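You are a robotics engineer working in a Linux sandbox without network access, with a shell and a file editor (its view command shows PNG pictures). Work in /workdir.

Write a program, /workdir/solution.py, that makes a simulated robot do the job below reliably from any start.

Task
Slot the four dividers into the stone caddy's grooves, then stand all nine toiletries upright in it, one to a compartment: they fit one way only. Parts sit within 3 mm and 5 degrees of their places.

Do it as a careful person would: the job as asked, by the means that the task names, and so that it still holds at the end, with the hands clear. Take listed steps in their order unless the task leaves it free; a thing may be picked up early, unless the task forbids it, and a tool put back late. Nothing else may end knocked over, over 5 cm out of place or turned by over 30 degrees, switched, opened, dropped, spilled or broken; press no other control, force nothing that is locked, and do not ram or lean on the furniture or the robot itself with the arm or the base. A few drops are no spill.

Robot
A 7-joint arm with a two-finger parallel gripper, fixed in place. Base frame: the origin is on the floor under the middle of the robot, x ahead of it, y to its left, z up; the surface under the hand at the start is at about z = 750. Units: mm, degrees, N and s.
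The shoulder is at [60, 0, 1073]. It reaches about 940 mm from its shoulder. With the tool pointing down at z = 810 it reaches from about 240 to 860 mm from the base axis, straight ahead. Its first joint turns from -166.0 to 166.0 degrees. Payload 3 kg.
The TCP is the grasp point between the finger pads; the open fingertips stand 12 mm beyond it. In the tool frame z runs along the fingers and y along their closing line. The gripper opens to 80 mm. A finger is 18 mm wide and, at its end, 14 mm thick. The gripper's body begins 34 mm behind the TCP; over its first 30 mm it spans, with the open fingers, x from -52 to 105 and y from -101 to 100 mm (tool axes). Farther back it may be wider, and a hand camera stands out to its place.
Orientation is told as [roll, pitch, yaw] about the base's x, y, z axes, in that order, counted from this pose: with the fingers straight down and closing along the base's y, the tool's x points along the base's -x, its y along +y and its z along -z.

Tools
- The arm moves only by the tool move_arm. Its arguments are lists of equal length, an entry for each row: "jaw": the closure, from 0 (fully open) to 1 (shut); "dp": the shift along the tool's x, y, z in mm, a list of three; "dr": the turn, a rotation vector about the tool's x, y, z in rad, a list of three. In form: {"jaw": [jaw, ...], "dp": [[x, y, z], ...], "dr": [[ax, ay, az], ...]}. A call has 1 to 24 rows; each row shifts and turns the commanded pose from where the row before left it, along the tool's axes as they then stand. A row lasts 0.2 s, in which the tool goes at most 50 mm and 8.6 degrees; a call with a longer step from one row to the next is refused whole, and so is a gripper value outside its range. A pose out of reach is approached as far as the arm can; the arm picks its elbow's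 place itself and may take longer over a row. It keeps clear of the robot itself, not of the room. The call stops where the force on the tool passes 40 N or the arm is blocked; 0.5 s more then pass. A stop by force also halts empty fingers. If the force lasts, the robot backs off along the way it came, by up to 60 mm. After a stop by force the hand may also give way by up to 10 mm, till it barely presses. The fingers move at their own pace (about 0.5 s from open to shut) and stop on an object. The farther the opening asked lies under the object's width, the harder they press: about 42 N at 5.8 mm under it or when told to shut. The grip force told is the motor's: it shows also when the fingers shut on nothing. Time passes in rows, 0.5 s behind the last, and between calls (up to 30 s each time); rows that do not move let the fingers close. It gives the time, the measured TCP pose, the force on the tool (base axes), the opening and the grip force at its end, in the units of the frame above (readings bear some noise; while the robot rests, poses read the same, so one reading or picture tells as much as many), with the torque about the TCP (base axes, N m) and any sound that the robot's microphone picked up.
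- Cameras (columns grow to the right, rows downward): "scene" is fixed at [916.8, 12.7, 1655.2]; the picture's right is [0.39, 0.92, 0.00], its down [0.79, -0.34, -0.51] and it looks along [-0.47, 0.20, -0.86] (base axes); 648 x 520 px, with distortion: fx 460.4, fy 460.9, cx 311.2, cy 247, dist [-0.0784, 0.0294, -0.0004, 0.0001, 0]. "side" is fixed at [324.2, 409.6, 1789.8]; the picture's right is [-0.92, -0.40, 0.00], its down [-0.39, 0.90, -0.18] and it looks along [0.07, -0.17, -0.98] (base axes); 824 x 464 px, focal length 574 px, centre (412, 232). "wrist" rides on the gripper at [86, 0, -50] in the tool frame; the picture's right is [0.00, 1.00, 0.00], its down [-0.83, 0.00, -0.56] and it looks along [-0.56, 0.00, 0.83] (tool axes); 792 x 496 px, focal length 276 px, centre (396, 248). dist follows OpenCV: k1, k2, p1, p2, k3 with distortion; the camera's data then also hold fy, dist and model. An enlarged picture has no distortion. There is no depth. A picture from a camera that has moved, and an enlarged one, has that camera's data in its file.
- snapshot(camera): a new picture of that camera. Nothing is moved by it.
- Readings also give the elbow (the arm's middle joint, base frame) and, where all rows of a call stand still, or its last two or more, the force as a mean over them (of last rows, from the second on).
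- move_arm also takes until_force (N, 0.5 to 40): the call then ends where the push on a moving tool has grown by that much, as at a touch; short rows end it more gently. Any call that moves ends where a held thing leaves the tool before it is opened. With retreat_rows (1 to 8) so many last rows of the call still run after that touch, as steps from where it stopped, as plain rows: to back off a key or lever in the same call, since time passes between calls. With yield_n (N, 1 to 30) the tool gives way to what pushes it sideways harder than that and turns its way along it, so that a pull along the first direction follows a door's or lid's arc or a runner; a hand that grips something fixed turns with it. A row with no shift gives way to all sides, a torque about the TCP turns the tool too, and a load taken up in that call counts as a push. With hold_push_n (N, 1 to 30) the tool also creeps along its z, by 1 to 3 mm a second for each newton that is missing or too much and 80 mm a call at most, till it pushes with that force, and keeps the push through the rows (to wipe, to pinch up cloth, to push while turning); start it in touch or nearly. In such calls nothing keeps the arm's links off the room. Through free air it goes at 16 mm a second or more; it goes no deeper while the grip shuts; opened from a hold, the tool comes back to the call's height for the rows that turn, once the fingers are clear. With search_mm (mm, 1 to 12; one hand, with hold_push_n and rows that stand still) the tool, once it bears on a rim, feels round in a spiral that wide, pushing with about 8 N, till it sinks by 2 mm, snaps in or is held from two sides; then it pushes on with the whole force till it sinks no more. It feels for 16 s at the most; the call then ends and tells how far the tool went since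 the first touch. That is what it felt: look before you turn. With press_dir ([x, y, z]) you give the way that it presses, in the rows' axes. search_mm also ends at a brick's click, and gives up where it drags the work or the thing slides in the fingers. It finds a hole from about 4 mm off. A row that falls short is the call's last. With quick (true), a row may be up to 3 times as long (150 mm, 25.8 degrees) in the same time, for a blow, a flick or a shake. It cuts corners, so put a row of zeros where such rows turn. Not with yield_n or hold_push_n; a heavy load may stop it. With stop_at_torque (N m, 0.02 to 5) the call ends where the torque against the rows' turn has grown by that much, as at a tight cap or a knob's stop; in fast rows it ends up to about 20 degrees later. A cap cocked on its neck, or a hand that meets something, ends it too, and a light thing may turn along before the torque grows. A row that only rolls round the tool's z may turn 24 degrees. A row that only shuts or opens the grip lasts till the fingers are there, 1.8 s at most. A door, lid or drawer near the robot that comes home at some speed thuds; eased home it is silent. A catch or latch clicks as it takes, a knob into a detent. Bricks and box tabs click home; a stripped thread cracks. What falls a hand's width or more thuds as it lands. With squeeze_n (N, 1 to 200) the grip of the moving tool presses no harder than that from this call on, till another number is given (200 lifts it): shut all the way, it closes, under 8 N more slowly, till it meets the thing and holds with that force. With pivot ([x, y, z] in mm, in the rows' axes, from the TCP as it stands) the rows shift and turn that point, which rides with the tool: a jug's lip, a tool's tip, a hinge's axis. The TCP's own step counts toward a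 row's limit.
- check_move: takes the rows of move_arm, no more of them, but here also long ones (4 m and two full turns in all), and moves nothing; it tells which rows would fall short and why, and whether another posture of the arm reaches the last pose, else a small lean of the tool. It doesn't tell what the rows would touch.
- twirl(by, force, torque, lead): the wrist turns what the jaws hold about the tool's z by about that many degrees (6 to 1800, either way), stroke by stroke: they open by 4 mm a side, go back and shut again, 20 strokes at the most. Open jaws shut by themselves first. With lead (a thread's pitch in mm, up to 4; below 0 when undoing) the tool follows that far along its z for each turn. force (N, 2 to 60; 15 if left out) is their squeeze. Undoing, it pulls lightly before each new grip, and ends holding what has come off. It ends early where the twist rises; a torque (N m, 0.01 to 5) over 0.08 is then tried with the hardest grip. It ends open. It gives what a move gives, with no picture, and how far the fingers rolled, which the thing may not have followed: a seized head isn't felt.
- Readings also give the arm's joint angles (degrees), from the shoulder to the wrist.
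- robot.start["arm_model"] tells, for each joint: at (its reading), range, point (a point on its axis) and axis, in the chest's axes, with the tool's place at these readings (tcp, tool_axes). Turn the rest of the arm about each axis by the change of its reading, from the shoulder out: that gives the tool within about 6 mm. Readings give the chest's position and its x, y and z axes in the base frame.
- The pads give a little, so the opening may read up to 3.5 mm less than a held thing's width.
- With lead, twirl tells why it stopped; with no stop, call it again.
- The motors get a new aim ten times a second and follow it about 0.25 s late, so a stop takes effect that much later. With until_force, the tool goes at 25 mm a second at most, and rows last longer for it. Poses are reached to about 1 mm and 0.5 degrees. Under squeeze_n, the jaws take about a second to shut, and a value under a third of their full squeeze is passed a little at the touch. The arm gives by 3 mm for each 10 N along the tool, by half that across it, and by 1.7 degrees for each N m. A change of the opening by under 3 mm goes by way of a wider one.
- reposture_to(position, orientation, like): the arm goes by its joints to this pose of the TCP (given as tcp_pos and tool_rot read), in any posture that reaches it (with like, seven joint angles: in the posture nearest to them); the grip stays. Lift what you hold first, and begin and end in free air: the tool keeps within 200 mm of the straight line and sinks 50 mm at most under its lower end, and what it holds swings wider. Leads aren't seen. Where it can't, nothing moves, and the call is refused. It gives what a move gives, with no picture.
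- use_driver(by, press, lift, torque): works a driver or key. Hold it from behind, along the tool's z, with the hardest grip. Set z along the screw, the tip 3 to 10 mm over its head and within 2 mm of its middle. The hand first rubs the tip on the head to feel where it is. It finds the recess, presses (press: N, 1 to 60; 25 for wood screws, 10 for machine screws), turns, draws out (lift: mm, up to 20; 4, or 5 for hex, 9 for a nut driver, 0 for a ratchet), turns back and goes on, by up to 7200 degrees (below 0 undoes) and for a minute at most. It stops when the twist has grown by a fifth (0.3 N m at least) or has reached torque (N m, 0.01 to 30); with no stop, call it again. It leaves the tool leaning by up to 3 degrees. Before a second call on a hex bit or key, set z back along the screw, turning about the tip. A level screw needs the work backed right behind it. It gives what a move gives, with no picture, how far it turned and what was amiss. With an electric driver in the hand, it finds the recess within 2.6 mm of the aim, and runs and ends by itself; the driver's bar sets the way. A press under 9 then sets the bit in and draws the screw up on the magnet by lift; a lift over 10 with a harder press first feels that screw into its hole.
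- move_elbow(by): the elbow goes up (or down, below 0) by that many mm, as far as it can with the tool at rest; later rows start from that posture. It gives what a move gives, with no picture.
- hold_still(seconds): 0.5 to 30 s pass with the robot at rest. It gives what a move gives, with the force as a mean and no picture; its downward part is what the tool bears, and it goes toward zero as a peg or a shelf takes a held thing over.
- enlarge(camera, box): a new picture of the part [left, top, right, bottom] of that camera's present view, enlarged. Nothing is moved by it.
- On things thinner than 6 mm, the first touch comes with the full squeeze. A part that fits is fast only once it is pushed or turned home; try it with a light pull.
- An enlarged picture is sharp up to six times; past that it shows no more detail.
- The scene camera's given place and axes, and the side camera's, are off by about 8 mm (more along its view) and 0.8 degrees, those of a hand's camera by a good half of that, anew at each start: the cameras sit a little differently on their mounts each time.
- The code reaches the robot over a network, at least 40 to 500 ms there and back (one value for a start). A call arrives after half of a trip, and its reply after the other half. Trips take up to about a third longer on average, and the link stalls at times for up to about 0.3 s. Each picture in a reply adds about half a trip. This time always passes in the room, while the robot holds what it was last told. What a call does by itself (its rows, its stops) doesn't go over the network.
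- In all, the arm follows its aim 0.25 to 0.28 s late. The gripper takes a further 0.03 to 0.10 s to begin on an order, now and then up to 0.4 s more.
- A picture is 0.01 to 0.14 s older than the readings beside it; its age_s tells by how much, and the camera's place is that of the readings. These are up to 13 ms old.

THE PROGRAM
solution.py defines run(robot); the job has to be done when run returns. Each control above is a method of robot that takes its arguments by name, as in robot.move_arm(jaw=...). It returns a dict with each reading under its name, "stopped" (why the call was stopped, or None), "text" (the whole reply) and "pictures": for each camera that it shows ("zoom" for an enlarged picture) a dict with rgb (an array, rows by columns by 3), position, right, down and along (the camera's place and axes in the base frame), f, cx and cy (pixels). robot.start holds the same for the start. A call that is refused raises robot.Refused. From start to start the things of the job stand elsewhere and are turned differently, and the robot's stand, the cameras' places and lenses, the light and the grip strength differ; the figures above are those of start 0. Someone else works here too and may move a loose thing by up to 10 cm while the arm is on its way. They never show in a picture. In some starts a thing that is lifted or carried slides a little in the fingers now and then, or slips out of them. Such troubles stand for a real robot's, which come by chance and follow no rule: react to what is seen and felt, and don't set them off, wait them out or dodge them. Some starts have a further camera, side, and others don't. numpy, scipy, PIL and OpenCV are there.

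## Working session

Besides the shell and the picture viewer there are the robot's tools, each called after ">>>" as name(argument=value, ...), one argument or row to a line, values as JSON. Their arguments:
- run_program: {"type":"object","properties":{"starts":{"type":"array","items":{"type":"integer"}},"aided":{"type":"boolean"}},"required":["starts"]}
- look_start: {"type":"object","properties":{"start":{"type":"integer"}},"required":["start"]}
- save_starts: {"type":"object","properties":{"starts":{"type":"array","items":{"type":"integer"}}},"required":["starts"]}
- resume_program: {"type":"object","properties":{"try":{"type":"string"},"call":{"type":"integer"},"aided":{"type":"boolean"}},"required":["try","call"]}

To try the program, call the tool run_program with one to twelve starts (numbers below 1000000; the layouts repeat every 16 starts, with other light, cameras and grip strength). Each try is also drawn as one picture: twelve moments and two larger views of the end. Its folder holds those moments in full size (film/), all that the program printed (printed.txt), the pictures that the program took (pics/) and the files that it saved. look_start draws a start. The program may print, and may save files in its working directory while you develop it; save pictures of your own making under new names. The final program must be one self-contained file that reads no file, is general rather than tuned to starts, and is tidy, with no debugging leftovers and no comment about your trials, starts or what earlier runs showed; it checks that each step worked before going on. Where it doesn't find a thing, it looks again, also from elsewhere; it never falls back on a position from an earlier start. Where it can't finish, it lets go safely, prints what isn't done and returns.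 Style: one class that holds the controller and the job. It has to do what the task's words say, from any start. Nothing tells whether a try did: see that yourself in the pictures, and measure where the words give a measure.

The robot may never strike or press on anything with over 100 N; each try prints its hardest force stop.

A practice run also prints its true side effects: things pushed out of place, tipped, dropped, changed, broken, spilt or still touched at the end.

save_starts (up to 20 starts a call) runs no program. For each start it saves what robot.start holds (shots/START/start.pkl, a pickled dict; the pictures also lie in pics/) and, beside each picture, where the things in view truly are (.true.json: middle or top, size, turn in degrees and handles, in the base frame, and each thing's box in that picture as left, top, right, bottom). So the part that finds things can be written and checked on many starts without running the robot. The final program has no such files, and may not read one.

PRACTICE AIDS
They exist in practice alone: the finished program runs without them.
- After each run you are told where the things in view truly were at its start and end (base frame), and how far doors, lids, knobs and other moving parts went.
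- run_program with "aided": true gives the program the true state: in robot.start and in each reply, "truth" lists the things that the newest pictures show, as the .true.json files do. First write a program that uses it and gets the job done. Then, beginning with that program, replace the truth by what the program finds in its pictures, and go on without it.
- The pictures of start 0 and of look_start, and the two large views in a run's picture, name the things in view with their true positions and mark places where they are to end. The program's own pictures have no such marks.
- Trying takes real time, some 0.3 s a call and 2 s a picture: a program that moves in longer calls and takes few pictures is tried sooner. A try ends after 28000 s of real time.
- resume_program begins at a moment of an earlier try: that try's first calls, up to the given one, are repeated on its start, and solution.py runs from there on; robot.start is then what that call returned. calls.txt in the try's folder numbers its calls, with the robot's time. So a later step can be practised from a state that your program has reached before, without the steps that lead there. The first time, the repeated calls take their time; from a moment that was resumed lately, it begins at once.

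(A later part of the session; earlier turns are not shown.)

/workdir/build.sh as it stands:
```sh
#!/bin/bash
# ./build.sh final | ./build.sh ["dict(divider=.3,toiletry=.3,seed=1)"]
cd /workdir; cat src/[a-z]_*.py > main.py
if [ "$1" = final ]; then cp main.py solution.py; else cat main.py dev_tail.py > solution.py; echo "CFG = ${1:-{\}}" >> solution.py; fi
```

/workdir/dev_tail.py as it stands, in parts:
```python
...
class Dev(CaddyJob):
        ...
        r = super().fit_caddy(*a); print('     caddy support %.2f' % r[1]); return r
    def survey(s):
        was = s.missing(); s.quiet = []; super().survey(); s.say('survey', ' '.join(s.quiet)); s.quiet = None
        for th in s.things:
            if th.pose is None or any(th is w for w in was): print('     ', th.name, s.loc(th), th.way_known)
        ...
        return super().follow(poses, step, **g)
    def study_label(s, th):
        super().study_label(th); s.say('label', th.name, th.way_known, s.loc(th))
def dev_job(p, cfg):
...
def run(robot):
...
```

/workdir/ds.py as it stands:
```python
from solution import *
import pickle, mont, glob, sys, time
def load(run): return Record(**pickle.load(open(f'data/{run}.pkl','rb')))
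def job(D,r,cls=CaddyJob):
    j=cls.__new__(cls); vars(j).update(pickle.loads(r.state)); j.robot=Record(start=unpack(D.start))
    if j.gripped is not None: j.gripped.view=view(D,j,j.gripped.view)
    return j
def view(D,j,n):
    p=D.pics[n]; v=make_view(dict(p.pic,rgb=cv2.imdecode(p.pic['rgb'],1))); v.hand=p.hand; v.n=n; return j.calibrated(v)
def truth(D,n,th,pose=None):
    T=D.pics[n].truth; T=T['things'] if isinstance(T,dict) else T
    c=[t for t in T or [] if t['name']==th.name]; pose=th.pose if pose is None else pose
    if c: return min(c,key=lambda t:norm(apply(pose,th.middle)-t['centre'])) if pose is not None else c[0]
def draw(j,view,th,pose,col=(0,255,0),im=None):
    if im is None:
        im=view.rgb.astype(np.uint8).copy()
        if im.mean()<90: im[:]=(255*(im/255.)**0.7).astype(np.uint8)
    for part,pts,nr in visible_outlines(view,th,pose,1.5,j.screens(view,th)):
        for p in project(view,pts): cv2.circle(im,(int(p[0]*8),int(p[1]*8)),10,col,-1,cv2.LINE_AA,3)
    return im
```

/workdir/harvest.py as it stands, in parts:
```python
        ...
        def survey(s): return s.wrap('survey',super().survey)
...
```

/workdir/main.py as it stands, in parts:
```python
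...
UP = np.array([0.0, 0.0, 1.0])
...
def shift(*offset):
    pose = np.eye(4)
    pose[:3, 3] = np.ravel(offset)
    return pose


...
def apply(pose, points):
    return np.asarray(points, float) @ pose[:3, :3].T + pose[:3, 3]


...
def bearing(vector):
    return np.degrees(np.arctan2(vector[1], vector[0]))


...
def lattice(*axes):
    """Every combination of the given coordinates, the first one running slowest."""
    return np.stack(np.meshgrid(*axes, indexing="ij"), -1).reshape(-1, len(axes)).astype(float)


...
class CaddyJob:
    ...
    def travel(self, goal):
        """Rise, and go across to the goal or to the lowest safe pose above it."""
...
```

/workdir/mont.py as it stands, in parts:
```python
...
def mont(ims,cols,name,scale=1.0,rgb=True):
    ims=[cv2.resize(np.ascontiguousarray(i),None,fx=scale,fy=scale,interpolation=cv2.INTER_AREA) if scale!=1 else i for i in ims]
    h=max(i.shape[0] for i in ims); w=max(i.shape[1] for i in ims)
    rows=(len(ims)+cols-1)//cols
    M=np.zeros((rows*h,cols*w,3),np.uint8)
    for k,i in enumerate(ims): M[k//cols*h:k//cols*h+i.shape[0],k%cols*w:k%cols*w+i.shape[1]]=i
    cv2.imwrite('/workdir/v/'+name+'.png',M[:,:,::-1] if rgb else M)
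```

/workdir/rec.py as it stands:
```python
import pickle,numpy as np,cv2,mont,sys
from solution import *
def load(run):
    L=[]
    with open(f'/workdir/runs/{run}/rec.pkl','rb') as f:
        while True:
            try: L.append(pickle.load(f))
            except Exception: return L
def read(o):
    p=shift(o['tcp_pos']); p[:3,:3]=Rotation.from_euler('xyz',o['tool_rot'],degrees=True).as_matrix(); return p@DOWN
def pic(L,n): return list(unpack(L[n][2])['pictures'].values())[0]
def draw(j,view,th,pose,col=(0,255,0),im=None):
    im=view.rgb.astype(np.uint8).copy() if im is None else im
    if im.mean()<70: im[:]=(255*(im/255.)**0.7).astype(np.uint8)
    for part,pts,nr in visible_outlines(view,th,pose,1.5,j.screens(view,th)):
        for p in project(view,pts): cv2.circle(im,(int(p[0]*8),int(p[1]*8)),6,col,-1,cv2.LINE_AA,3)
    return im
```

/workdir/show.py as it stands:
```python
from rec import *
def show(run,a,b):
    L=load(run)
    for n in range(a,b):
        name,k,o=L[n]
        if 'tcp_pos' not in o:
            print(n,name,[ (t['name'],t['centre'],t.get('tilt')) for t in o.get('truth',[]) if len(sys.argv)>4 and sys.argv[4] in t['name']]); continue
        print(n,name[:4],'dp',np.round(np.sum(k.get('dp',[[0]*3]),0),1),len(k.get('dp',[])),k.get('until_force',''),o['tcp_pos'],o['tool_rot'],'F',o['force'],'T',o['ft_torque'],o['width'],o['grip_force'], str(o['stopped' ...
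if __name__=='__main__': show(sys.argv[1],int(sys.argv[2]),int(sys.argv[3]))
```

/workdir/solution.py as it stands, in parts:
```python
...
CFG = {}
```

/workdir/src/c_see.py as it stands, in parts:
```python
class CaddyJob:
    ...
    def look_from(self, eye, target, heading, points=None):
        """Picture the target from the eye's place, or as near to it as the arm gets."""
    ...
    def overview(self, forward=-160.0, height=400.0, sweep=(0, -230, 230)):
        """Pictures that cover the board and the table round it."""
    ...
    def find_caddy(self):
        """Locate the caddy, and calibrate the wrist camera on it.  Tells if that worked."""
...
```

```bash
cd /workdir; grep -A7 "^#255 p38 t422 MOVE" runs/013_start2/out.txt | cut -c1-200; python show.py 013_start2 256 272 cold | cut -c1-190; grep -A7 "^#584 p84 t1034 MOVE" runs/013_start1/out.txt | cut -c1-200; python show.py 013_start1 585 601 rose | cut -c1-190
cat > t_a.py <<'E'
from ds import *
D=load('013_start24'); r=D.survey[0]; j=job(D,r); ims=[]
for n in r.pics[:22]:
    v=view(D,j,n)
    if v.f<300: ims.append(v.rgb.astype(np.uint8)); print(n,end=' ')
mont.mont(ims[:9],3,'a',0.66)
E
python t_a.py
```

```text
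#255 p38 t422 MOVE cold cream jar to [ 7. 38. 10.] up 1.0 cost 1.6 tilt 1/0 w 51/63 tcp [-0. -0. 48.] cpu 1
#257 p39 t428   refit cold cream jar 0.92 [ 252.7 -167.5    0. ] tilt 0.0 yaw -0.8 ERR [-0.   0.5 -1. ] ttilt 0
Setback: the fingers didn't close on the cold cream jar.
#276 p42 t459 survey cold=0.05 lip =0.65 soap=0.87 cott=0.90 nail=0.71 scen=0.59 rose=0.58 talc=0.61 hair=0.65 F:cold=0.84
#276 p42 t459 MOVE cold cream jar to [ 7. 38. 10.] up 1.0 cost 1.6 tilt 1/0 w 51/63 tcp [ 0. -0. 48.] cpu 1
#278 p43 t463   refit cold cream jar 0.92 [ 227.5 -141.1    0. ] tilt 0.0 yaw -1.4 ERR [-0.3  0.9 -1. ] ttilt 0
#288 p44 t478   grip 0.89 d [ 0.1  0.  -0.5] [-0.  0. -0.] seen [ 0.1 -0.  -0.2] [-0.   0.3  0. ] w 49.9 F [-0.1 -0.1  0.3]  -1.0 ERR [ 0.4 -0.1 -0.5] ttilt 0
#291 p45 t486   hold 0.86 local [ 0.2 -0.  -0. ] [-0.  -0.2  0. ]  30.3 ERR [-0.4 -0.2 -0.1] ttilt 0
256 move dp [144.1 201.3  -1.4] 22  [564.2, 529.7, 915.9] [-1.3, 0.0, 134.3] F [0.4, 1.0, 0.5] T [0.02, -0.01, 0.01] 79.8 0.0 None
257 snapshot [('cold cream jar', [563.0, 528.0, 784.0], 0)]
258 move dp [0 0 0] 2  [564.1, 529.8, 916.0] [-1.3, 0.1, 134.3] F [0.1, 0.7, 1.1] T [-0.01, 0.0, -0.02] 63.1 0.1 None
259 move dp [ 0.1  0.9 -0. ] 4  [562.9, 528.9, 916.4] [-0.1, 0.1, 134.3] F [-0.1, 0.9, -0.2] T [-0.03, 0.0, 0.0] 63.1 0.0 None
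260 move dp [ 0.1  0.  88.5] 6 6 [561.8, 530.4, 827.7] [-0.1, 0.1, 134.3] F [-0.8, 0.0, 0.6] T [0.0, 0.01, 0.03] 63.1 0.0 None
261 move dp [ 0.  0. 16.] 2 6 [561.6, 529.5, 812.5] [-0.2, 0.1, 134.3] F [0.4, 0.5, 0.8] T [0.01, -0.02, 0.02] 63.1 0.0 None
262 move dp [ 0.  -0.   1.8] 4  [561.5, 529.6, 809.9] [-0.1, 0.1, 134.3] F [0.0, -0.6, 0.1] T [-0.01, 0.0, -0.04] 63.1 0.1 None
263 move dp [ 0.6 -0.1  1.3] 4  [562.7, 528.7, 808.8] [-0.1, 0.1, 134.3] F [0.3, -1.2, 0.7] T [0.0, 0.0, 0.01] 63.1 0.0 None
264 move dp [ 0.1 -0.   1.4] 4  [562.5, 528.6, 807.5] [-0.1, 0.1, 134.3] F [0.3, -0.3, 0.0] T [0.03, 0.01, -0.03] 63.1 0.1 None
265 move dp [ 0.1 -0.1  1.4] 4  [562.4, 528.5, 805.9] [-0.1, 0.1, 134.3] F [-0.7, -0.5, 0.0] T [0.0, 0.02, 0.0] 63.1 0.0 None
266 move dp [0 0 0] 2  [562.5, 528.4, 806.0] [-0.1, 0.1, 134.3] F [-0.2, -0.7, -0.2] T [-0.01, 0.0, 0.02] 0.0 17.9 None
267 move dp [0 0 0] 2  [562.5, 528.4, 806.1] [-0.1, 0.1, 134.3] F [0.3, 0.3, 0.8] T [-0.01, 0.0, 0.02] 8.0 0.0 None
268 move dp [  -0.1   -0.  -109.9] 12  [562.9, 527.6, 914.9] [-0.1, 0.1, 134.3] F [-0.2, -0.5, -0.6] T [-0.01, 0.04, -0.01] 8.0 0.0 None
269 move dp [0 0 0] 2  [562.9, 527.7, 914.9] [-0.1, 0.1, 134.3] F [0.7, -0.2, 0.3] T [-0.02, 0.05, 0.0] 14.9 0.1 None
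270 move dp [0 0 0] 2  [562.9, 527.7, 914.9] [-0.1, 0.1, 134.3] F [-0.1, -0.7, -0.2] T [-0.02, -0.02, -0.02] 79.5 0.0 None
271 move dp [-162.8  193.2 -178.6] 12  [311.5, 607.0, 1089.0] [0.0, 15.2, 90.1] F [0.7, -0.1, -0.4] T [0.01, 0.03, -0.01] 79.5 0.0 None
#584 p84 t1034 MOVE rose water bottle to [188.3  48.5  12.5] up 0.0 cost 81.3 tilt 10/10 w 57/69 tcp [-0.   5.5 32. ] cpu 1
#586 p85 t1039   refit rose water bottle 0.87 [ 88.8 162.7   3.5] tilt 90.0 yaw -161.0 ERR [-0.2  0.6 -0.8] ttilt 90
Setback: the fingers didn't close on the rose water bottle.
#605 p88 t1075 survey rose=0.02 talc=0.68 hair=0.92 F:rose=0.36
#605 p88 t1075 MOVE rose water bottle to [188.3 -15.5  12.5] up 0.0 cost 100.0 tilt 38/39 w 57/69 tcp [-0.  10.5 25. ] cpu 0
#608 p89 t1086   refit rose water bottle 0.92 [ 90.1 218.    3.5] tilt 90.0 yaw -162.1 ERR [-0.1  0.8 -0.8] ttilt 90
#618 p90 t1104   grip 0.65 d [0.2 0.  0.1] [-0.  0. -0.] seen [-0.2 -0.  -0.1] [-0.   0.6 -0. ] w 56.7 F [ 0.1  0.1 -0. ]  -162.0 ERR [ 0.3  0.2 -1.7] ttilt 90
#622 p91 t1118   hold 0.78 local [ 0.3 -0.1  0. ] [-0.  -0.3  0. ]  44.9 ERR [ 0.3  0.1 -1.5] ttilt 90
585 move dp [  70.6 -201.8   -0.3] 17  [811.2, 307.8, 918.1] [0.2, -10.2, 63.8] F [1.3, 0.1, 0.6] T [0.01, 0.01, 0.0] 80.1 0.1 None
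586 snapshot [('rose water bottle', [818.0, 324.0, 762.0], 90)]
587 move dp [0 0 0] 2  [811.2, 307.8, 918.2] [0.2, -10.2, 63.9] F [-0.5, 0.0, 0.3] T [0.01, 0.01, 0.03] 69.2 0.1 None
588 move dp [ 0.8  0.9 -0.1] 4  [809.8, 308.5, 918.4] [0.2, -10.2, 63.8] F [-0.4, 0.4, 0.8] T [0.04, -0.04, -0.01] 69.2 0.1 None
589 move dp [ 21.5   0.  122. ] 9 6 [810.6, 307.3, 793.0] [0.2, -10.2, 63.8] F [-0.7, 0.6, 0.4] T [0.02, -0.02, 0.01] 69.2 0.1 None
590 move dp [ 3.6 -0.  20.7] 2 6 [810.4, 307.5, 770.9] [0.2, -10.2, 63.8] F [-0.2, -0.3, -0.4] T [-0.03, -0.04, 0.02] 69.2 0.1 None
591 move dp [0.3 0.  1.8] 4  [810.5, 307.6, 769.9] [0.2, -10.2, 63.8] F [0.1, 0.5, -0.8] T [0.01, -0.06, 0.0] 69.2 0.2 None
592 move dp [0.3 0.3 1. ] 4  [810.2, 307.9, 769.0] [0.2, -10.2, 63.8] F [-0.6, -1.0, -0.4] T [-0.01, 0.03, -0.04] 69.2 0.1 None
593 move dp [0.4 0.2 1.2] 4  [809.3, 307.4, 768.2] [0.2, -10.2, 63.9] F [-0.3, 0.5, 0.5] T [0.03, -0.04, 0.01] 69.2 0.1 None
594 move dp [ 0.2 -0.   1.4] 4  [809.4, 307.4, 766.6] [0.2, -10.2, 63.8] F [0.7, 0.4, 0.4] T [-0.04, 0.01, -0.01] 69.2 0.1 None
595 move dp [0 0 0] 2  [809.2, 308.2, 766.7] [-0.2, -9.9, 63.9] F [0.0, 0.0, 0.5] T [-0.01, 0.02, -0.02] 0.0 27.7 None
596 move dp [0 0 0] 2  [809.2, 308.2, 766.7] [-0.2, -9.9, 63.9] F [0.2, 0.2, -1.1] T [0.03, 0.01, -0.05] 7.9 0.2 None
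597 move dp [ -26.    -0.  -147.6] 14  [809.5, 308.2, 917.7] [-0.2, -9.9, 63.9] F [0.0, -0.4, 0.6] T [-0.01, -0.01, 0.03] 7.9 0.1 None
598 move dp [0 0 0] 2  [809.4, 308.2, 917.7] [-0.2, -9.9, 63.9] F [0.8, -0.2, -0.6] T [-0.01, 0.03, -0.03] 14.8 0.1 None
599 move dp [0 0 0] 2  [809.4, 308.2, 917.7] [-0.2, -9.9, 63.9] F [-0.7, -0.4, 0.7] T [-0.01, 0.01, 0.03] 80.0 0.0 None
600 move dp [ 213.1  135.3 -164. ] 12  [578.7, 209.5, 1088.2] [0.0, 15.1, 45.2] F [0.6, -0.8, 0.4] T [-0.02, -0.02, -0.02] 80.0 0.0 None
16 18 20 30 32 34 52 54 56 
```

View /workdir/v/a.png

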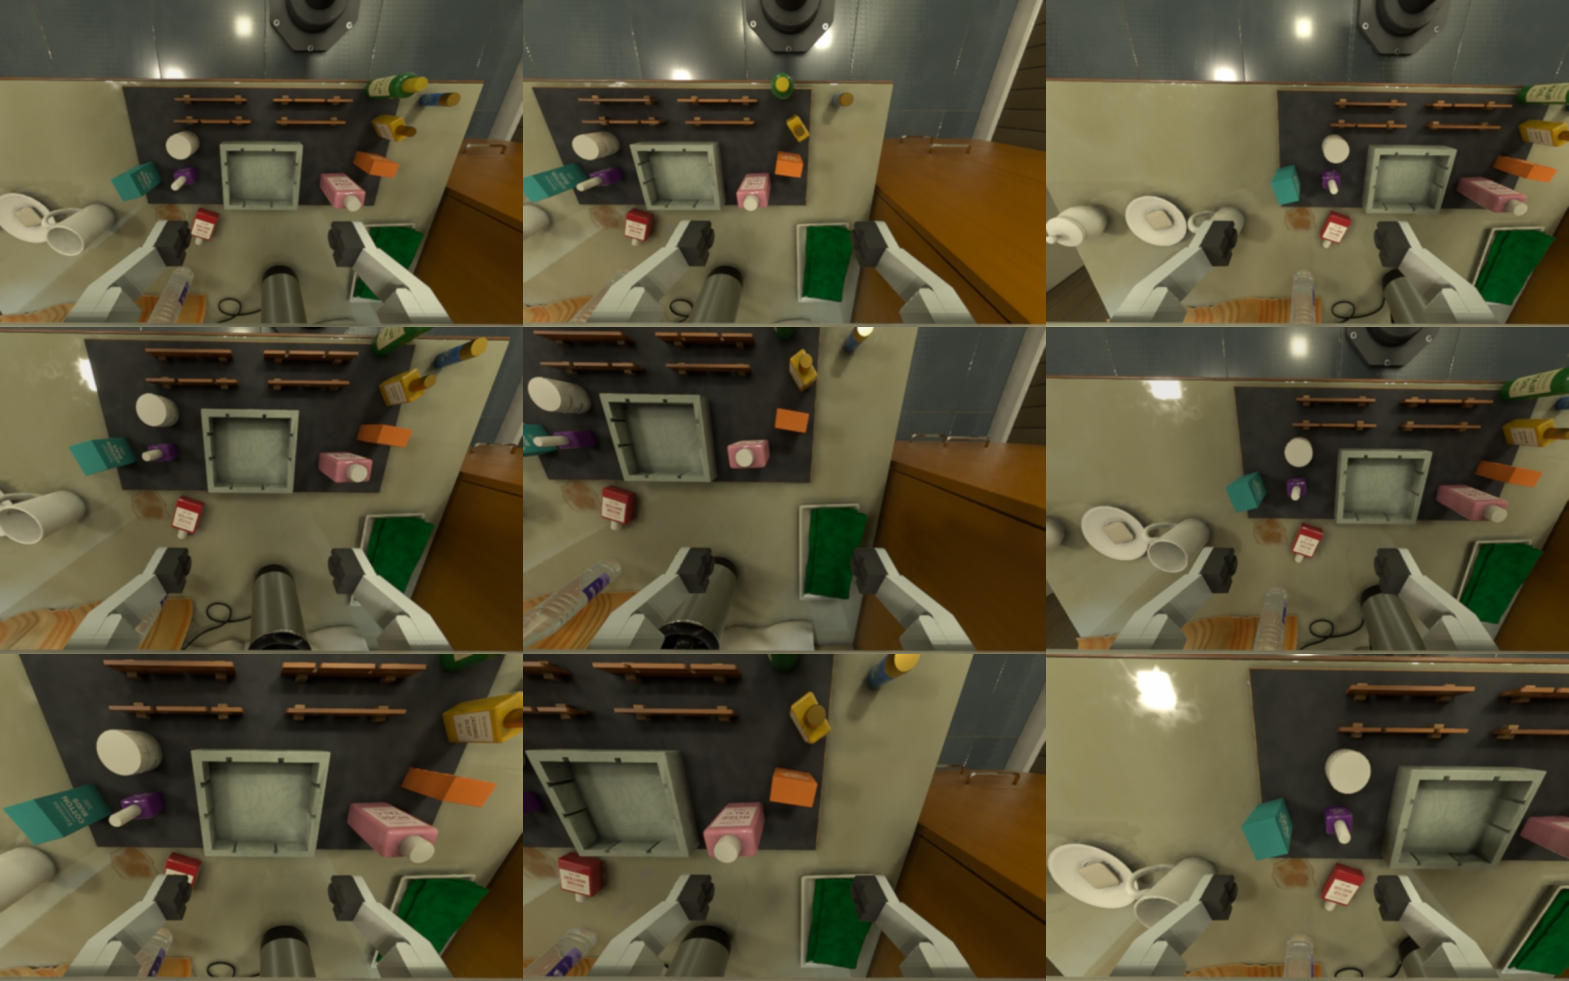

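```bash
cd /workdir
python - <<'E'
p='dev_tail.py'; s=open(p).read()
s=s.replace("    def study_label(s, th):\n","""    def run(s):
        if not s.cfg.get('collect'): return super().run()
        if not s.find_caddy(): print('Not found'); return
        s.survey()
    def collect(s):
        for forward, height in ((-160, 400), (20, 380), (-90, 270)): s.overview(forward, height)
        for u, v in ((-100, -164), (-100, -122), (100, -122), (100, -164)):
            guess = s.caddy @ shift(u, v, 0); middle = apply(guess, (0, 0, 15)); side = guess[:3, 1]
            s.look_from(middle + 215 * UP + 105 * side, middle, bearing(side) - bearing(middle - s.shoulder), apply(guess, lattice((-105, 105), (-15, 15), (0, 30))))
    def study_label(s, th):
""")
s=s.replace("    def survey(s):\n","    def survey(s):\n        if s.cfg.get('collect'): return s.collect()\n")
open(p,'w').write(s)
E
./build.sh "dict(collect=1)"; python -c "import solution"
```

```text
(no output)
```

>>> run_program(
  starts=[32,33,34,35,36,37,38,39,40,41,42,43],
  aided=true,
)

```text
start 32: the program ran to its end; ended at 70 s after 40 calls; force stops 0; side effects: none; picture: runs/014_start32/film.png
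truly, at the start (base frame, mm): long divider middle [383.0, 227.0, 774.0], turned -45.0 degrees; short divider middle [524.0, 86.0, 774.0], turned 135.0 degrees; long divider middle [554.0, 115.0, 774.0], turned 135.0 degrees; short divider middle [412.0, 257.0, 774.0], turned -45.0 degrees; cold cream jar middle [797.0, 97.0, 784.0], turned -45.0 degrees; lip balm middle [268.0, 333.0, 791.0], turned -24.0 degrees; soap carton middle [337.0, 346.0, 794.0], turned 79.0 degrees; cotton bud box middle [661.0, 132.0, 799.0], turned 130.0 degrees; nail polish middle [722.0, 40.0, 799.0], turned 134.0 degrees; scent bottle middle [382.0, 438.0, 804.0], turned 110.0 degrees; rose water bottle middle [772.0, 173.0, 810.0], turned -22.0 degrees; talc tin middle [495.0, 410.0, 816.0], turned -40.0 degrees; hair oil bottle middle [297.0, 516.0, 810.0], turned 166.0 degrees; black work board middle [534.0, 237.0, 760.0], turned -45.0 degrees; stone caddy middle [569.0, 272.0, 779.0], turned -45.0 degrees
truly, at the end (base frame, mm): long divider middle [383.0, 227.0, 774.0], turned -45.0 degrees; short divider middle [524.0, 86.0, 774.0], turned 135.0 degrees; long divider middle [554.0, 115.0, 774.0], turned 135.0 degrees; short divider middle [412.0, 257.0, 774.0], turned -45.0 degrees; cold cream jar middle [797.0, 97.0, 784.0], turned -45.0 degrees; lip balm middle [268.0, 333.0, 791.0], turned -24.0 degrees; soap carton middle [337.0, 346.0, 794.0], turned 79.0 degrees; cotton bud box middle [661.0, 132.0, 799.0], turned 130.0 degrees; nail polish middle [722.0, 40.0, 799.0], turned 134.0 degrees; scent bottle middle [382.0, 438.0, 804.0], turned 110.0 degrees; rose water bottle middle [772.0, 173.0, 810.0], turned -22.0 degrees; talc tin middle [495.0, 410.0, 816.0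], turned -40.0 degrees; hair oil bottle middle [297.0, 516.0, 810.0], turned 166.0 degrees; stone caddy middle [569.0, 272.0, 779.0], turned -45.0 degrees; black work board middle [534.0, 237.0, 760.0], turned -45.0 degrees; bottle cap middle [964.0, 343.0, 955.0], turned -153.0 degrees
calls 40 pics 20 sim 69.6 real 94 cpu 8

start 33: the program ran to its end; ended at 67 s after 40 calls; force stops 0; side effects: none; picture: runs/014_start33/film.png
truly, at the start (base frame, mm): long divider middle [453.0, 227.0, 774.0], turned -45.0 degrees; short divider middle [595.0, 86.0, 774.0], turned 135.0 degrees; long divider middle [624.0, 116.0, 774.0], turned 135.0 degrees; short divider middle [483.0, 257.0, 774.0], turned -45.0 degrees; cold cream jar middle [807.0, -83.0, 775.0], turned -14.0 degrees; lip balm middle [331.0, 350.0, 791.0], turned 133.0 degrees; soap carton middle [403.0, 536.0, 785.0], turned 116.0 degrees; cotton bud box middle [768.0, 96.0, 799.0], turned 169.0 degrees; nail polish middle [673.0, 125.0, 799.0], turned -3.0 degrees; scent bottle middle [510.0, 364.0, 804.0], turned -14.0 degrees; rose water bottle middle [818.0, 325.0, 762.0], turned -26.0 degrees; talc tin middle [725.0, 176.0, 816.0], turned -39.0 degrees; hair oil bottle middle [447.0, 393.0, 819.0], turned 164.0 degrees; black work board middle [604.0, 237.0, 760.0], turned -45.0 degrees; stone caddy middle [640.0, 272.0, 779.0], turned -45.0 degrees
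truly, at the end (base frame, mm): long divider middle [453.0, 227.0, 774.0], turned -45.0 degrees; short divider middle [595.0, 86.0, 774.0], turned 135.0 degrees; long divider middle [624.0, 116.0, 774.0], turned 135.0 degrees; short divider middle [483.0, 257.0, 774.0], turned -45.0 degrees; cold cream jar middle [807.0, -83.0, 775.0], turned -14.0 degrees; lip balm middle [331.0, 350.0, 791.0], turned 133.0 degrees; soap carton middle [403.0, 536.0, 785.0], turned 116.0 degrees; cotton bud box middle [768.0, 96.0, 799.0], turned 169.0 degrees; nail polish middle [673.0, 125.0, 799.0], turned -3.0 degrees; scent bottle middle [510.0, 364.0, 804.0], turned -14.0 degrees; rose water bottle middle [818.0, 325.0, 762.0], turned -26.0 degrees; talc tin middle [725.0, 176.0, 816.0], turned -39.0 degrees; hair oil bottle middle [447.0, 393.0, 819.0], turned 164.0 degrees; stone caddy middle [640.0, 272.0, 779.0], turned -45.0 degrees; black work board middle [604.0, 237.0, 760.0], turned -45.0 degrees; bottle cap middle [1034.0, 343.0, 955.0], turned -153.0 degrees
calls 40 pics 20 sim 67.3 real 92 cpu 8

start 34: the program ran to its end; ended at 71 s after 40 calls; force stops 0; side effects: none; picture: runs/014_start34/film.png
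truly, at the start (base frame, mm): long divider middle [210.0, 531.0, 774.0], turned 0.0 degrees; short divider middle [410.0, 531.0, 774.0], turned 180.0 degrees; long divider middle [410.0, 573.0, 774.0], turned -180.0 degrees; short divider middle [210.0, 573.0, 774.0], turned 0.0 degrees; cold cream jar middle [563.0, 528.0, 784.0], turned 64.0 degrees; lip balm middle [101.0, 582.0, 791.0], turned -79.0 degrees; soap carton middle [444.0, 650.0, 794.0], turned -148.0 degrees; cotton bud box middle [552.0, 715.0, 799.0], turned -158.0 degrees; nail polish middle [532.0, 612.0, 799.0], turned -126.0 degrees; scent bottle middle [75.0, 680.0, 804.0], turned 131.0 degrees; rose water bottle middle [202.0, 823.0, 801.0], turned -16.0 degrees; talc tin middle [151.0, 700.0, 816.0], turned 132.0 degrees; hair oil bottle middle [86.0, 509.0, 819.0], turned -153.0 degrees; black work board middle [310.0, 645.0, 760.0], turned 0.0 degrees; stone caddy middle [310.0, 695.0, 779.0], turned 0.0 degrees
truly, at the end (base frame, mm): long divider middle [210.0, 531.0, 774.0], turned 0.0 degrees; short divider middle [410.0, 531.0, 774.0], turned 180.0 degrees; long divider middle [410.0, 573.0, 774.0], turned -180.0 degrees; short divider middle [210.0, 573.0, 774.0], turned 0.0 degrees; cold cream jar middle [563.0, 528.0, 784.0], turned 64.0 degrees; lip balm middle [101.0, 582.0, 791.0], turned -79.0 degrees; soap carton middle [444.0, 650.0, 794.0], turned -148.0 degrees; cotton bud box middle [552.0, 715.0, 799.0], turned -158.0 degrees; nail polish middle [532.0, 612.0, 799.0], turned -126.0 degrees; scent bottle middle [75.0, 680.0, 804.0], turned 131.0 degrees; rose water bottle middle [202.0, 823.0, 801.0], turned -16.0 degrees; talc tin middle [151.0, 700.0, 816.0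], turned 132.0 degrees; hair oil bottle middle [86.0, 509.0, 819.0], turned -153.0 degrees; stone caddy middle [310.0, 695.0, 779.0], turned 0.0 degrees; black work board middle [310.0, 645.0, 760.0], turned 0.0 degrees; bottle cap middle [539.0, 1024.0, 955.0], turned -108.0 degrees
calls 40 pics 20 sim 71.0 real 102 cpu 8

start 35: the program ran to its end; ended at 73 s after 40 calls; force stops 0; side effects: none; picture: runs/014_start35/film.png
truly, at the start (base frame, mm): long divider middle [418.0, 262.0, 774.0], turned -45.0 degrees; short divider middle [559.0, 121.0, 774.0], turned 135.0 degrees; long divider middle [589.0, 151.0, 774.0], turned 135.0 degrees; short divider middle [448.0, 292.0, 774.0], turned -45.0 degrees; cold cream jar middle [704.0, 194.0, 784.0], turned 179.0 degrees; lip balm middle [456.0, 408.0, 791.0], turned 3.0 degrees; soap carton middle [445.0, 490.0, 794.0], turned -107.0 degrees; cotton bud box middle [823.0, 50.0, 790.0], turned 93.0 degrees; nail polish middle [786.0, 153.0, 799.0], turned 166.0 degrees; scent bottle middle [286.0, 453.0, 795.0], turned -130.0 degrees; rose water bottle middle [777.0, 255.0, 810.0], turned 28.0 degrees; talc tin middle [321.0, 545.0, 807.0], turned -15.0 degrees; hair oil bottle middle [386.0, 578.0, 810.0], turned -43.0 degrees; stone caddy middle [605.0, 308.0, 779.0], turned -45.0 degrees; black work board middle [569.0, 272.0, 760.0], turned -45.0 degrees
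truly, at the end (base frame, mm): long divider middle [418.0, 262.0, 774.0], turned -45.0 degrees; short divider middle [559.0, 121.0, 774.0], turned 135.0 degrees; long divider middle [589.0, 151.0, 774.0], turned 135.0 degrees; short divider middle [448.0, 292.0, 774.0], turned -45.0 degrees; cold cream jar middle [704.0, 194.0, 784.0], turned 179.0 degrees; lip balm middle [456.0, 408.0, 791.0], turned 3.0 degrees; soap carton middle [445.0, 490.0, 794.0], turned -107.0 degrees; cotton bud box middle [823.0, 50.0, 790.0], turned 93.0 degrees; nail polish middle [786.0, 153.0, 799.0], turned 166.0 degrees; scent bottle middle [286.0, 453.0, 795.0], turned -130.0 degrees; rose water bottle middle [777.0, 255.0, 810.0], turned 28.0 degrees; talc tin middle [321.0, 545.0, 807.0], turned -15.0 degrees; hair oil bottle middle [386.0, 578.0, 810.0], turned -43.0 degrees; stone caddy middle [605.0, 308.0, 779.0], turned -45.0 degrees; black work board middle [569.0, 272.0, 760.0], turned -45.0 degrees; cutlery drawer middle [539.0, 376.0, 638.0], slid to 0.0 (shut 0.0, open 310.0)
truly, parts that move: cutlery drawer slides from 0 (shut) to 310 (open) mm: 0 at the start, 0 to 0 on the way, 0 at the end
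calls 40 pics 20 sim 73.1 real 104 cpu 8

start 36: the program ran to its end; ended at 71 s after 40 calls; force stops 0; side effects: none; picture: runs/014_start36/film.png
truly, at the start (base frame, mm): long divider middle [489.0, 192.0, 774.0], turned -45.0 degrees; short divider middle [630.0, 50.0, 774.0], turned 135.0 degrees; long divider middle [660.0, 80.0, 774.0], turned 135.0 degrees; short divider middle [518.0, 221.0, 774.0], turned -45.0 degrees; cold cream jar middle [753.0, 103.0, 784.0], turned -45.0 degrees; lip balm middle [579.0, 390.0, 791.0], turned 116.0 degrees; soap carton middle [379.0, 288.0, 794.0], turned 133.0 degrees; cotton bud box middle [817.0, 156.0, 799.0], turned 56.0 degrees; nail polish middle [858.0, -60.0, 790.0], turned -23.0 degrees; scent bottle middle [458.0, 515.0, 795.0], turned 145.0 degrees; rose water bottle middle [764.0, 380.0, 801.0], turned 137.0 degrees; talc tin middle [432.0, 402.0, 816.0], turned -110.0 degrees; hair oil bottle middle [508.0, 433.0, 819.0], turned -4.0 degrees; black work board middle [640.0, 202.0, 760.0], turned -45.0 degrees
truly, at the end (base frame, mm): long divider middle [489.0, 192.0, 774.0], turned -45.0 degrees; short divider middle [630.0, 50.0, 774.0], turned 135.0 degrees; long divider middle [660.0, 80.0, 774.0], turned 135.0 degrees; short divider middle [518.0, 221.0, 774.0], turned -45.0 degrees; cold cream jar middle [753.0, 103.0, 784.0], turned -45.0 degrees; lip balm middle [579.0, 390.0, 791.0], turned 116.0 degrees; soap carton middle [379.0, 288.0, 794.0], turned 133.0 degrees; cotton bud box middle [817.0, 156.0, 799.0], turned 56.0 degrees; nail polish middle [858.0, -60.0, 790.0], turned -23.0 degrees; scent bottle middle [458.0, 515.0, 795.0], turned 145.0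 degrees; rose water bottle middle [764.0, 380.0, 801.0], turned 137.0 degrees; talc tin middle [432.0, 402.0, 816.0], turned -110.0 degrees; hair oil bottle middle [508.0, 433.0, 819.0], turned -4.0 degrees; stone caddy middle [675.0, 237.0, 779.0], turned -45.0 degrees; black work board middle [640.0, 202.0, 760.0], turned -45.0 degrees; bottle cap middle [1070.0, 308.0, 955.0], turned -153.0 degrees
calls 40 pics 20 sim 70.5 real 99 cpu 8

start 37: the program ran to its end; ended at 72 s after 40 calls; force stops 0; side effects: none; picture: runs/014_start37/film.png
truly, at the start (base frame, mm): long divider middle [489.0, 192.0, 774.0], turned -45.0 degrees; short divider middle [630.0, 50.0, 774.0], turned 135.0 degrees; long divider middle [660.0, 80.0, 774.0], turned 135.0 degrees; short divider middle [518.0, 222.0, 774.0], turned -45.0 degrees; cold cream jar middle [916.0, -61.0, 775.0], turned 4.0 degrees; lip balm middle [319.0, 352.0, 762.0], turned 43.0 degrees; soap carton middle [537.0, 311.0, 794.0], turned 35.0 degrees; cotton bud box middle [812.0, 69.0, 799.0], turned -23.0 degrees; nail polish middle [872.0, 106.0, 799.0], turned 10.0 degrees; scent bottle middle [429.0, 469.0, 795.0], turned -51.0 degrees; rose water bottle middle [892.0, 210.0, 801.0], turned 68.0 degrees; talc tin middle [614.0, 364.0, 816.0], turned -61.0 degrees; hair oil bottle middle [504.0, 449.0, 819.0], turned -31.0 degrees; black work board middle [640.0, 202.0, 760.0], turned -45.0 degrees; stone caddy middle [675.0, 237.0, 779.0], turned -45.0 degrees
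truly, at the end (base frame, mm): long divider middle [489.0, 192.0, 774.0], turned -45.0 degrees; short divider middle [630.0, 50.0, 774.0], turned 135.0 degrees; long divider middle [660.0, 80.0, 774.0], turned 135.0 degrees; short divider middle [518.0, 222.0, 774.0], turned -45.0 degrees; cold cream jar middle [916.0, -61.0, 775.0], turned 4.0 degrees; lip balm middle [319.0, 352.0, 762.0], turned 43.0 degrees; soap carton middle [537.0, 311.0, 794.0], turned 35.0 degrees; cotton bud box middle [812.0, 69.0, 799.0], turned -23.0 degrees; nail polish middle [872.0, 106.0, 799.0], turned 10.0 degrees; scent bottle middle [429.0, 469.0, 795.0], turned -51.0 degrees; rose water bottle middle [892.0, 210.0, 801.0], turned 68.0 degrees; talc tin middle [614.0, 364.0, 816.0], turned -61.0 degrees; hair oil bottle middle [504.0, 449.0, 819.0], turned -31.0 degrees; stone caddy middle [675.0, 237.0, 779.0], turned -45.0 degrees; black work board middle [640.0, 202.0, 760.0], turned -45.0 degrees; bottle cap middle [1070.0, 308.0, 955.0], turned -153.0 degrees
calls 40 pics 20 sim 71.8 real 94 cpu 8

start 38: the program ran to its end; ended at 76 s after 40 calls; force stops 0; side effects: none; picture: runs/014_start38/film.png
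truly, at the start (base frame, mm): long divider middle [418.0, 192.0, 774.0], turned -45.0 degrees; short divider middle [559.0, 50.0, 774.0], turned 135.0 degrees; long divider middle [589.0, 80.0, 774.0], turned 135.0 degrees; short divider middle [448.0, 221.0, 774.0], turned -45.0 degrees; cold cream jar middle [791.0, 103.0, 784.0], turned -69.0 degrees; lip balm middle [332.0, 288.0, 791.0], turned 151.0 degrees; soap carton middle [477.0, 363.0, 794.0], turned -30.0 degrees; cotton bud box middle [794.0, -73.0, 790.0], turned -13.0 degrees; nail polish middle [678.0, -78.0, 799.0], turned 104.0 degrees; scent bottle middle [254.0, 376.0, 771.0], turned 146.0 degrees; rose water bottle middle [771.0, 283.0, 801.0], turned -174.0 degrees; talc tin middle [382.0, 363.0, 816.0], turned -151.0 degrees; hair oil bottle middle [380.0, 521.0, 810.0], turned 81.0 degrees; black work board middle [569.0, 202.0, 760.0], turned -45.0 degrees; stone caddy middle [605.0, 237.0, 779.0], turned -45.0 degrees
truly, at the end (base frame, mm): long divider middle [418.0, 192.0, 774.0], turned -45.0 degrees; short divider middle [559.0, 50.0, 774.0], turned 135.0 degrees; long divider middle [589.0, 80.0, 774.0], turned 135.0 degrees; short divider middle [448.0, 221.0, 774.0], turned -45.0 degrees; cold cream jar middle [791.0, 103.0, 784.0], turned -69.0 degrees; lip balm middle [332.0, 288.0, 791.0], turned 151.0 degrees; soap carton middle [477.0, 363.0, 794.0], turned -30.0 degrees; cotton bud box middle [794.0, -73.0, 790.0], turned -13.0 degrees; nail polish middle [678.0, -78.0, 799.0], turned 104.0 degrees; scent bottle middle [254.0, 376.0, 771.0], turned 146.0 degrees; rose water bottle middle [771.0, 283.0, 801.0], turned -174.0 degrees; talc tin middle [382.0, 363.0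, 816.0], turned -151.0 degrees; hair oil bottle middle [380.0, 521.0, 810.0], turned 81.0 degrees; stone caddy middle [605.0, 237.0, 779.0], turned -45.0 degrees; black work board middle [569.0, 202.0, 760.0], turned -45.0 degrees; bottle cap middle [999.0, 308.0, 955.0], turned -153.0 degrees
calls 40 pics 20 sim 75.9 real 107 cpu 8

start 39: the program ran to its end; ended at 76 s after 40 calls; force stops 0; side effects: none; picture: runs/014_start39/film.png
truly, at the start (base frame, mm): long divider middle [453.0, 298.0, 774.0], turned -45.0 degrees; short divider middle [595.0, 157.0, 774.0], turned 135.0 degrees; long divider middle [624.0, 186.0, 774.0], turned 135.0 degrees; short divider middle [483.0, 328.0, 774.0], turned -45.0 degrees; cold cream jar middle [880.0, 127.0, 775.0], turned -15.0 degrees; lip balm middle [392.0, 564.0, 782.0], turned -10.0 degrees; soap carton middle [510.0, 523.0, 794.0], turned 47.0 degrees; cotton bud box middle [868.0, 60.0, 771.0], turned 158.0 degrees; nail polish middle [698.0, 26.0, 799.0], turned 41.0 degrees; scent bottle middle [467.0, 421.0, 804.0], turned 4.0 degrees; rose water bottle middle [742.0, 418.0, 801.0], turned 126.0 degrees; talc tin middle [425.0, 625.0, 807.0], turned 50.0 degrees; hair oil bottle middle [358.0, 385.0, 819.0], turned -118.0 degrees
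truly, at the end (base frame, mm): long divider middle [453.0, 298.0, 774.0], turned -45.0 degrees; short divider middle [595.0, 157.0, 774.0], turned 135.0 degrees; long divider middle [624.0, 186.0, 774.0], turned 135.0 degrees; short divider middle [483.0, 328.0, 774.0], turned -45.0 degrees; cold cream jar middle [880.0, 127.0, 775.0], turned -15.0 degrees; lip balm middle [392.0, 564.0, 782.0], turned -10.0 degrees; soap carton middle [510.0, 523.0, 794.0], turned 47.0 degrees; cotton bud box middle [868.0, 60.0, 771.0], turned 158.0 degrees; nail polish middle [698.0, 26.0, 799.0], turned 41.0 degrees; scent bottle middle [467.0, 421.0, 804.0], turned 4.0 degrees; rose water bottle middle [742.0, 418.0, 801.0], turned 126.0 degrees; talc tin middle [425.0, 625.0, 807.0], turned 50.0 degrees; hair oil bottle middle [358.0, 385.0, 819.0], turned -118.0 degrees; stone caddy middle [640.0, 343.0, 779.0], turned -45.0 degrees; black work board middle [604.0, 308.0, 760.0], turned -45.0 degrees; bottle cap middle [1034.0, 414.0, 955.0], turned -153.0 degrees
calls 40 pics 20 sim 75.3 real 96 cpu 8

start 40: the program ran to its end; ended at 74 s after 40 calls; force stops 0; side effects: none; picture: runs/014_start40/film.png
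truly, at the start (base frame, mm): long divider middle [160.0, 481.0, 774.0], turned 0.0 degrees; short divider middle [360.0, 481.0, 774.0], turned 180.0 degrees; long divider middle [360.0, 523.0, 774.0], turned 180.0 degrees; short divider middle [160.0, 523.0, 774.0], turned 0.0 degrees; cold cream jar middle [425.0, 572.0, 784.0], turned -155.0 degrees; lip balm middle [-86.0, 478.0, 782.0], turned 77.0 degrees; soap carton middle [19.0, 608.0, 794.0], turned -99.0 degrees; cotton bud box middle [527.0, 649.0, 799.0], turned -164.0 degrees; nail polish middle [430.0, 645.0, 799.0], turned -85.0 degrees; scent bottle middle [2.0, 532.0, 804.0], turned -56.0 degrees; rose water bottle middle [412.0, 802.0, 762.0], turned 160.0 degrees; talc tin middle [90.0, 662.0, 816.0], turned -177.0 degrees; hair oil bottle middle [32.0, 459.0, 819.0], turned 81.0 degrees; stone caddy middle [260.0, 645.0, 779.0], turned 0.0 degrees; black work board middle [260.0, 595.0, 760.0], turned 0.0 degrees; cutlery drawer middle [165.0, 647.0, 638.0], slid to 0.0 (shut 0.0, open 310.0)
truly, at the end (base frame, mm): long divider middle [160.0, 481.0, 774.0], turned 0.0 degrees; short divider middle [360.0, 481.0, 774.0], turned 180.0 degrees; long divider middle [360.0, 523.0, 774.0], turned 180.0 degrees; short divider middle [160.0, 523.0, 774.0], turned 0.0 degrees; cold cream jar middle [425.0, 572.0, 784.0], turned -155.0 degrees; lip balm middle [-86.0, 478.0, 782.0], turned 77.0 degrees; soap carton middle [19.0, 608.0, 794.0], turned -99.0 degrees; cotton bud box middle [527.0, 649.0, 799.0], turned -164.0 degrees; nail polish middle [430.0, 645.0, 799.0], turned -85.0 degrees; scent bottle middle [2.0, 532.0, 804.0], turned -56.0 degrees; rose water bottle middle [412.0,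 802.0, 762.0], turned 160.0 degrees; talc tin middle [90.0, 662.0, 816.0], turned -177.0 degrees; hair oil bottle middle [32.0, 459.0, 819.0], turned 81.0 degrees; stone caddy middle [260.0, 645.0, 779.0], turned 0.0 degrees; black work board middle [260.0, 595.0, 760.0], turned 0.0 degrees; cutlery drawer middle [165.0, 647.0, 638.0], slid to 0.0 (shut 0.0, open 310.0)
truly, parts that move: cutlery drawer slides from 0 (shut) to 310 (open) mm: 0 at the start, 0 to 0 on the way, 0 at the end
calls 40 pics 20 sim 74.0 real 109 cpu 9

start 41: the program ran to its end; ended at 78 s after 40 calls; force stops 0; side effects: none; picture: runs/014_start41/film.png
truly, at the start (base frame, mm): long divider middle [418.0, 262.0, 774.0], turned -45.0 degrees; short divider middle [559.0, 121.0, 774.0], turned 135.0 degrees; long divider middle [589.0, 151.0, 774.0], turned 135.0 degrees; short divider middle [448.0, 292.0, 774.0], turned -45.0 degrees; cold cream jar middle [696.0, 25.0, 784.0], turned -51.0 degrees; lip balm middle [349.0, 533.0, 763.0], turned 39.0 degrees; soap carton middle [438.0, 375.0, 794.0], turned 139.0 degrees; cotton bud box middle [760.0, 193.0, 799.0], turned -163.0 degrees; nail polish middle [820.0, 148.0, 799.0], turned 1.0 degrees; scent bottle middle [322.0, 379.0, 804.0], turned 104.0 degrees; rose water bottle middle [695.0, 432.0, 801.0], turned -28.0 degrees; talc tin middle [553.0, 423.0, 816.0], turned -134.0 degrees; hair oil bottle middle [419.0, 439.0, 819.0], turned 73.0 degrees; black work board middle [569.0, 272.0, 760.0], turned -45.0 degrees; stone caddy middle [605.0, 308.0, 779.0], turned -45.0 degrees
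truly, at the end (base frame, mm): long divider middle [418.0, 262.0, 774.0], turned -45.0 degrees; short divider middle [559.0, 121.0, 774.0], turned 135.0 degrees; long divider middle [589.0, 151.0, 774.0], turned 135.0 degrees; short divider middle [448.0, 292.0, 774.0], turned -45.0 degrees; cold cream jar middle [696.0, 25.0, 784.0], turned -51.0 degrees; lip balm middle [349.0, 533.0, 763.0], turned 39.0 degrees; soap carton middle [438.0, 375.0, 794.0], turned 139.0 degrees; cotton bud box middle [760.0, 193.0, 799.0], turned -163.0 degrees; nail polish middle [820.0, 148.0, 799.0], turned 1.0 degrees; scent bottle middle [322.0, 379.0, 804.0], turned 104.0 degrees; rose water bottle middle [695.0, 432.0, 801.0], turned -28.0 degrees; talc tin middle [553.0, 423.0, 816.0], turned -134.0 degrees; hair oil bottle middle [419.0, 439.0, 819.0], turned 73.0 degrees; stone caddy middle [605.0, 308.0, 779.0], turned -45.0 degrees; black work board middle [569.0, 272.0, 760.0], turned -45.0 degrees; bottle cap middle [999.0, 378.0, 955.0], turned -153.0 degrees
calls 40 pics 20 sim 77.6 real 112 cpu 9

start 42: the program ran to its end; ended at 74 s after 40 calls; force stops 0; side effects: none; picture: runs/014_start42/film.png
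truly, at the start (base frame, mm): long divider middle [559.0, 333.0, 774.0], turned -45.0 degrees; short divider middle [701.0, 192.0, 774.0], turned 135.0 degrees; long divider middle [730.0, 222.0, 774.0], turned 135.0 degrees; short divider middle [589.0, 363.0, 774.0], turned -45.0 degrees; cold cream jar middle [826.0, 135.0, 784.0], turned 70.0 degrees; lip balm middle [500.0, 434.0, 791.0], turned -17.0 degrees; soap carton middle [612.0, 563.0, 794.0], turned 17.0 degrees; cotton bud box middle [924.0, 59.0, 790.0], turned 58.0 degrees; nail polish middle [932.0, 256.0, 799.0], turned -153.0 degrees; scent bottle middle [517.0, 523.0, 804.0], turned 71.0 degrees; rose water bottle middle [787.0, 530.0, 801.0], turned 118.0 degrees; talc tin middle [591.0, 468.0, 816.0], turned 99.0 degrees; hair oil bottle middle [408.0, 541.0, 810.0], turned -169.0 degrees
truly, at the end (base frame, mm): long divider middle [559.0, 333.0, 774.0], turned -45.0 degrees; short divider middle [701.0, 192.0, 774.0], turned 135.0 degrees; long divider middle [730.0, 222.0, 774.0], turned 135.0 degrees; short divider middle [589.0, 363.0, 774.0], turned -45.0 degrees; cold cream jar middle [826.0, 135.0, 784.0], turned 70.0 degrees; lip balm middle [500.0, 434.0, 791.0], turned -17.0 degrees; soap carton middle [612.0, 563.0, 794.0], turned 17.0 degrees; cotton bud box middle [924.0, 59.0, 790.0], turned 58.0 degrees; nail polish middle [932.0, 256.0, 799.0], turned -153.0 degrees; scent bottle middle [517.0, 523.0, 804.0], turned 71.0 degrees; rose water bottle middle [787.0, 530.0, 801.0], turned 118.0 degrees; talc tin middle [591.0, 468.0, 816.0], turned 99.0 degrees; hair oil bottle middle [408.0, 541.0, 810.0], turned -169.0 degrees; black work board middle [711.0, 343.0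, 760.0], turned -45.0 degrees; stone caddy middle [746.0, 379.0, 779.0], turned -45.0 degrees; cutlery drawer middle [680.0, 447.0, 638.0], slid to 0.0 (shut 0.0, open 310.0)
truly, parts that move: cutlery drawer slides from 0 (shut) to 310 (open) mm: 0 at the start, 0 to 0 on the way, 0 at the end
calls 40 pics 20 sim 73.5 real 105 cpu 9

start 43: the program ran to its end; ended at 75 s after 40 calls; force stops 0; side effects: none; picture: runs/014_start43/film.png
truly, at the start (base frame, mm): long divider middle [453.0, 227.0, 774.0], turned -45.0 degrees; short divider middle [595.0, 86.0, 774.0], turned 135.0 degrees; long divider middle [624.0, 115.0, 774.0], turned 135.0 degrees; short divider middle [483.0, 257.0, 774.0], turned -45.0 degrees; cold cream jar middle [720.0, 160.0, 784.0], turned 102.0 degrees; lip balm middle [374.0, 309.0, 791.0], turned -152.0 degrees; soap carton middle [507.0, 316.0, 794.0], turned 108.0 degrees; cotton bud box middle [824.0, 116.0, 799.0], turned -173.0 degrees; nail polish middle [807.0, -36.0, 790.0], turned 69.0 degrees; scent bottle middle [515.0, 398.0, 804.0], turned -140.0 degrees; rose water bottle middle [688.0, 426.0, 801.0], turned 0.0 degrees; talc tin middle [307.0, 433.0, 807.0], turned 35.0 degrees; hair oil bottle middle [332.0, 510.0, 768.0], turned -134.0 degrees; black work board middle [605.0, 237.0, 760.0], turned -45.0 degrees
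truly, at the end (base frame, mm): long divider middle [453.0, 227.0, 774.0], turned -45.0 degrees; short divider middle [595.0, 86.0, 774.0], turned 135.0 degrees; long divider middle [624.0, 115.0, 774.0], turned 135.0 degrees; short divider middle [483.0, 257.0, 774.0], turned -45.0 degrees; cold cream jar middle [720.0, 160.0, 784.0], turned 102.0 degrees; lip balm middle [374.0, 309.0, 791.0], turned -152.0 degrees; soap carton middle [507.0, 316.0, 794.0], turned 108.0 degrees; cotton bud box middle [824.0, 116.0, 799.0], turned -173.0 degrees; nail polish middle [807.0, -36.0, 790.0], turned 69.0 degrees; scent bottle middle [515.0, 398.0, 804.0], turned -140.0 degrees; rose water bottle middle [688.0, 426.0, 801.0], turned 0.0 degrees; talc tin middle [307.0, 433.0, 807.0], turned 35.0 degrees; hair oil bottle middle [332.0, 510.0, 768.0], turned -134.0 degrees; stone caddy middle [640.0, 272.0, 779.0], turned -45.0 degrees; black work board middle [605.0, 237.0, 760.0], turned -45.0 degrees; bottle cap middle [1034.0, 343.0, 955.0], turned -153.0 degrees
calls 40 pics 20 sim 74.7 real 111 cpu 9
```

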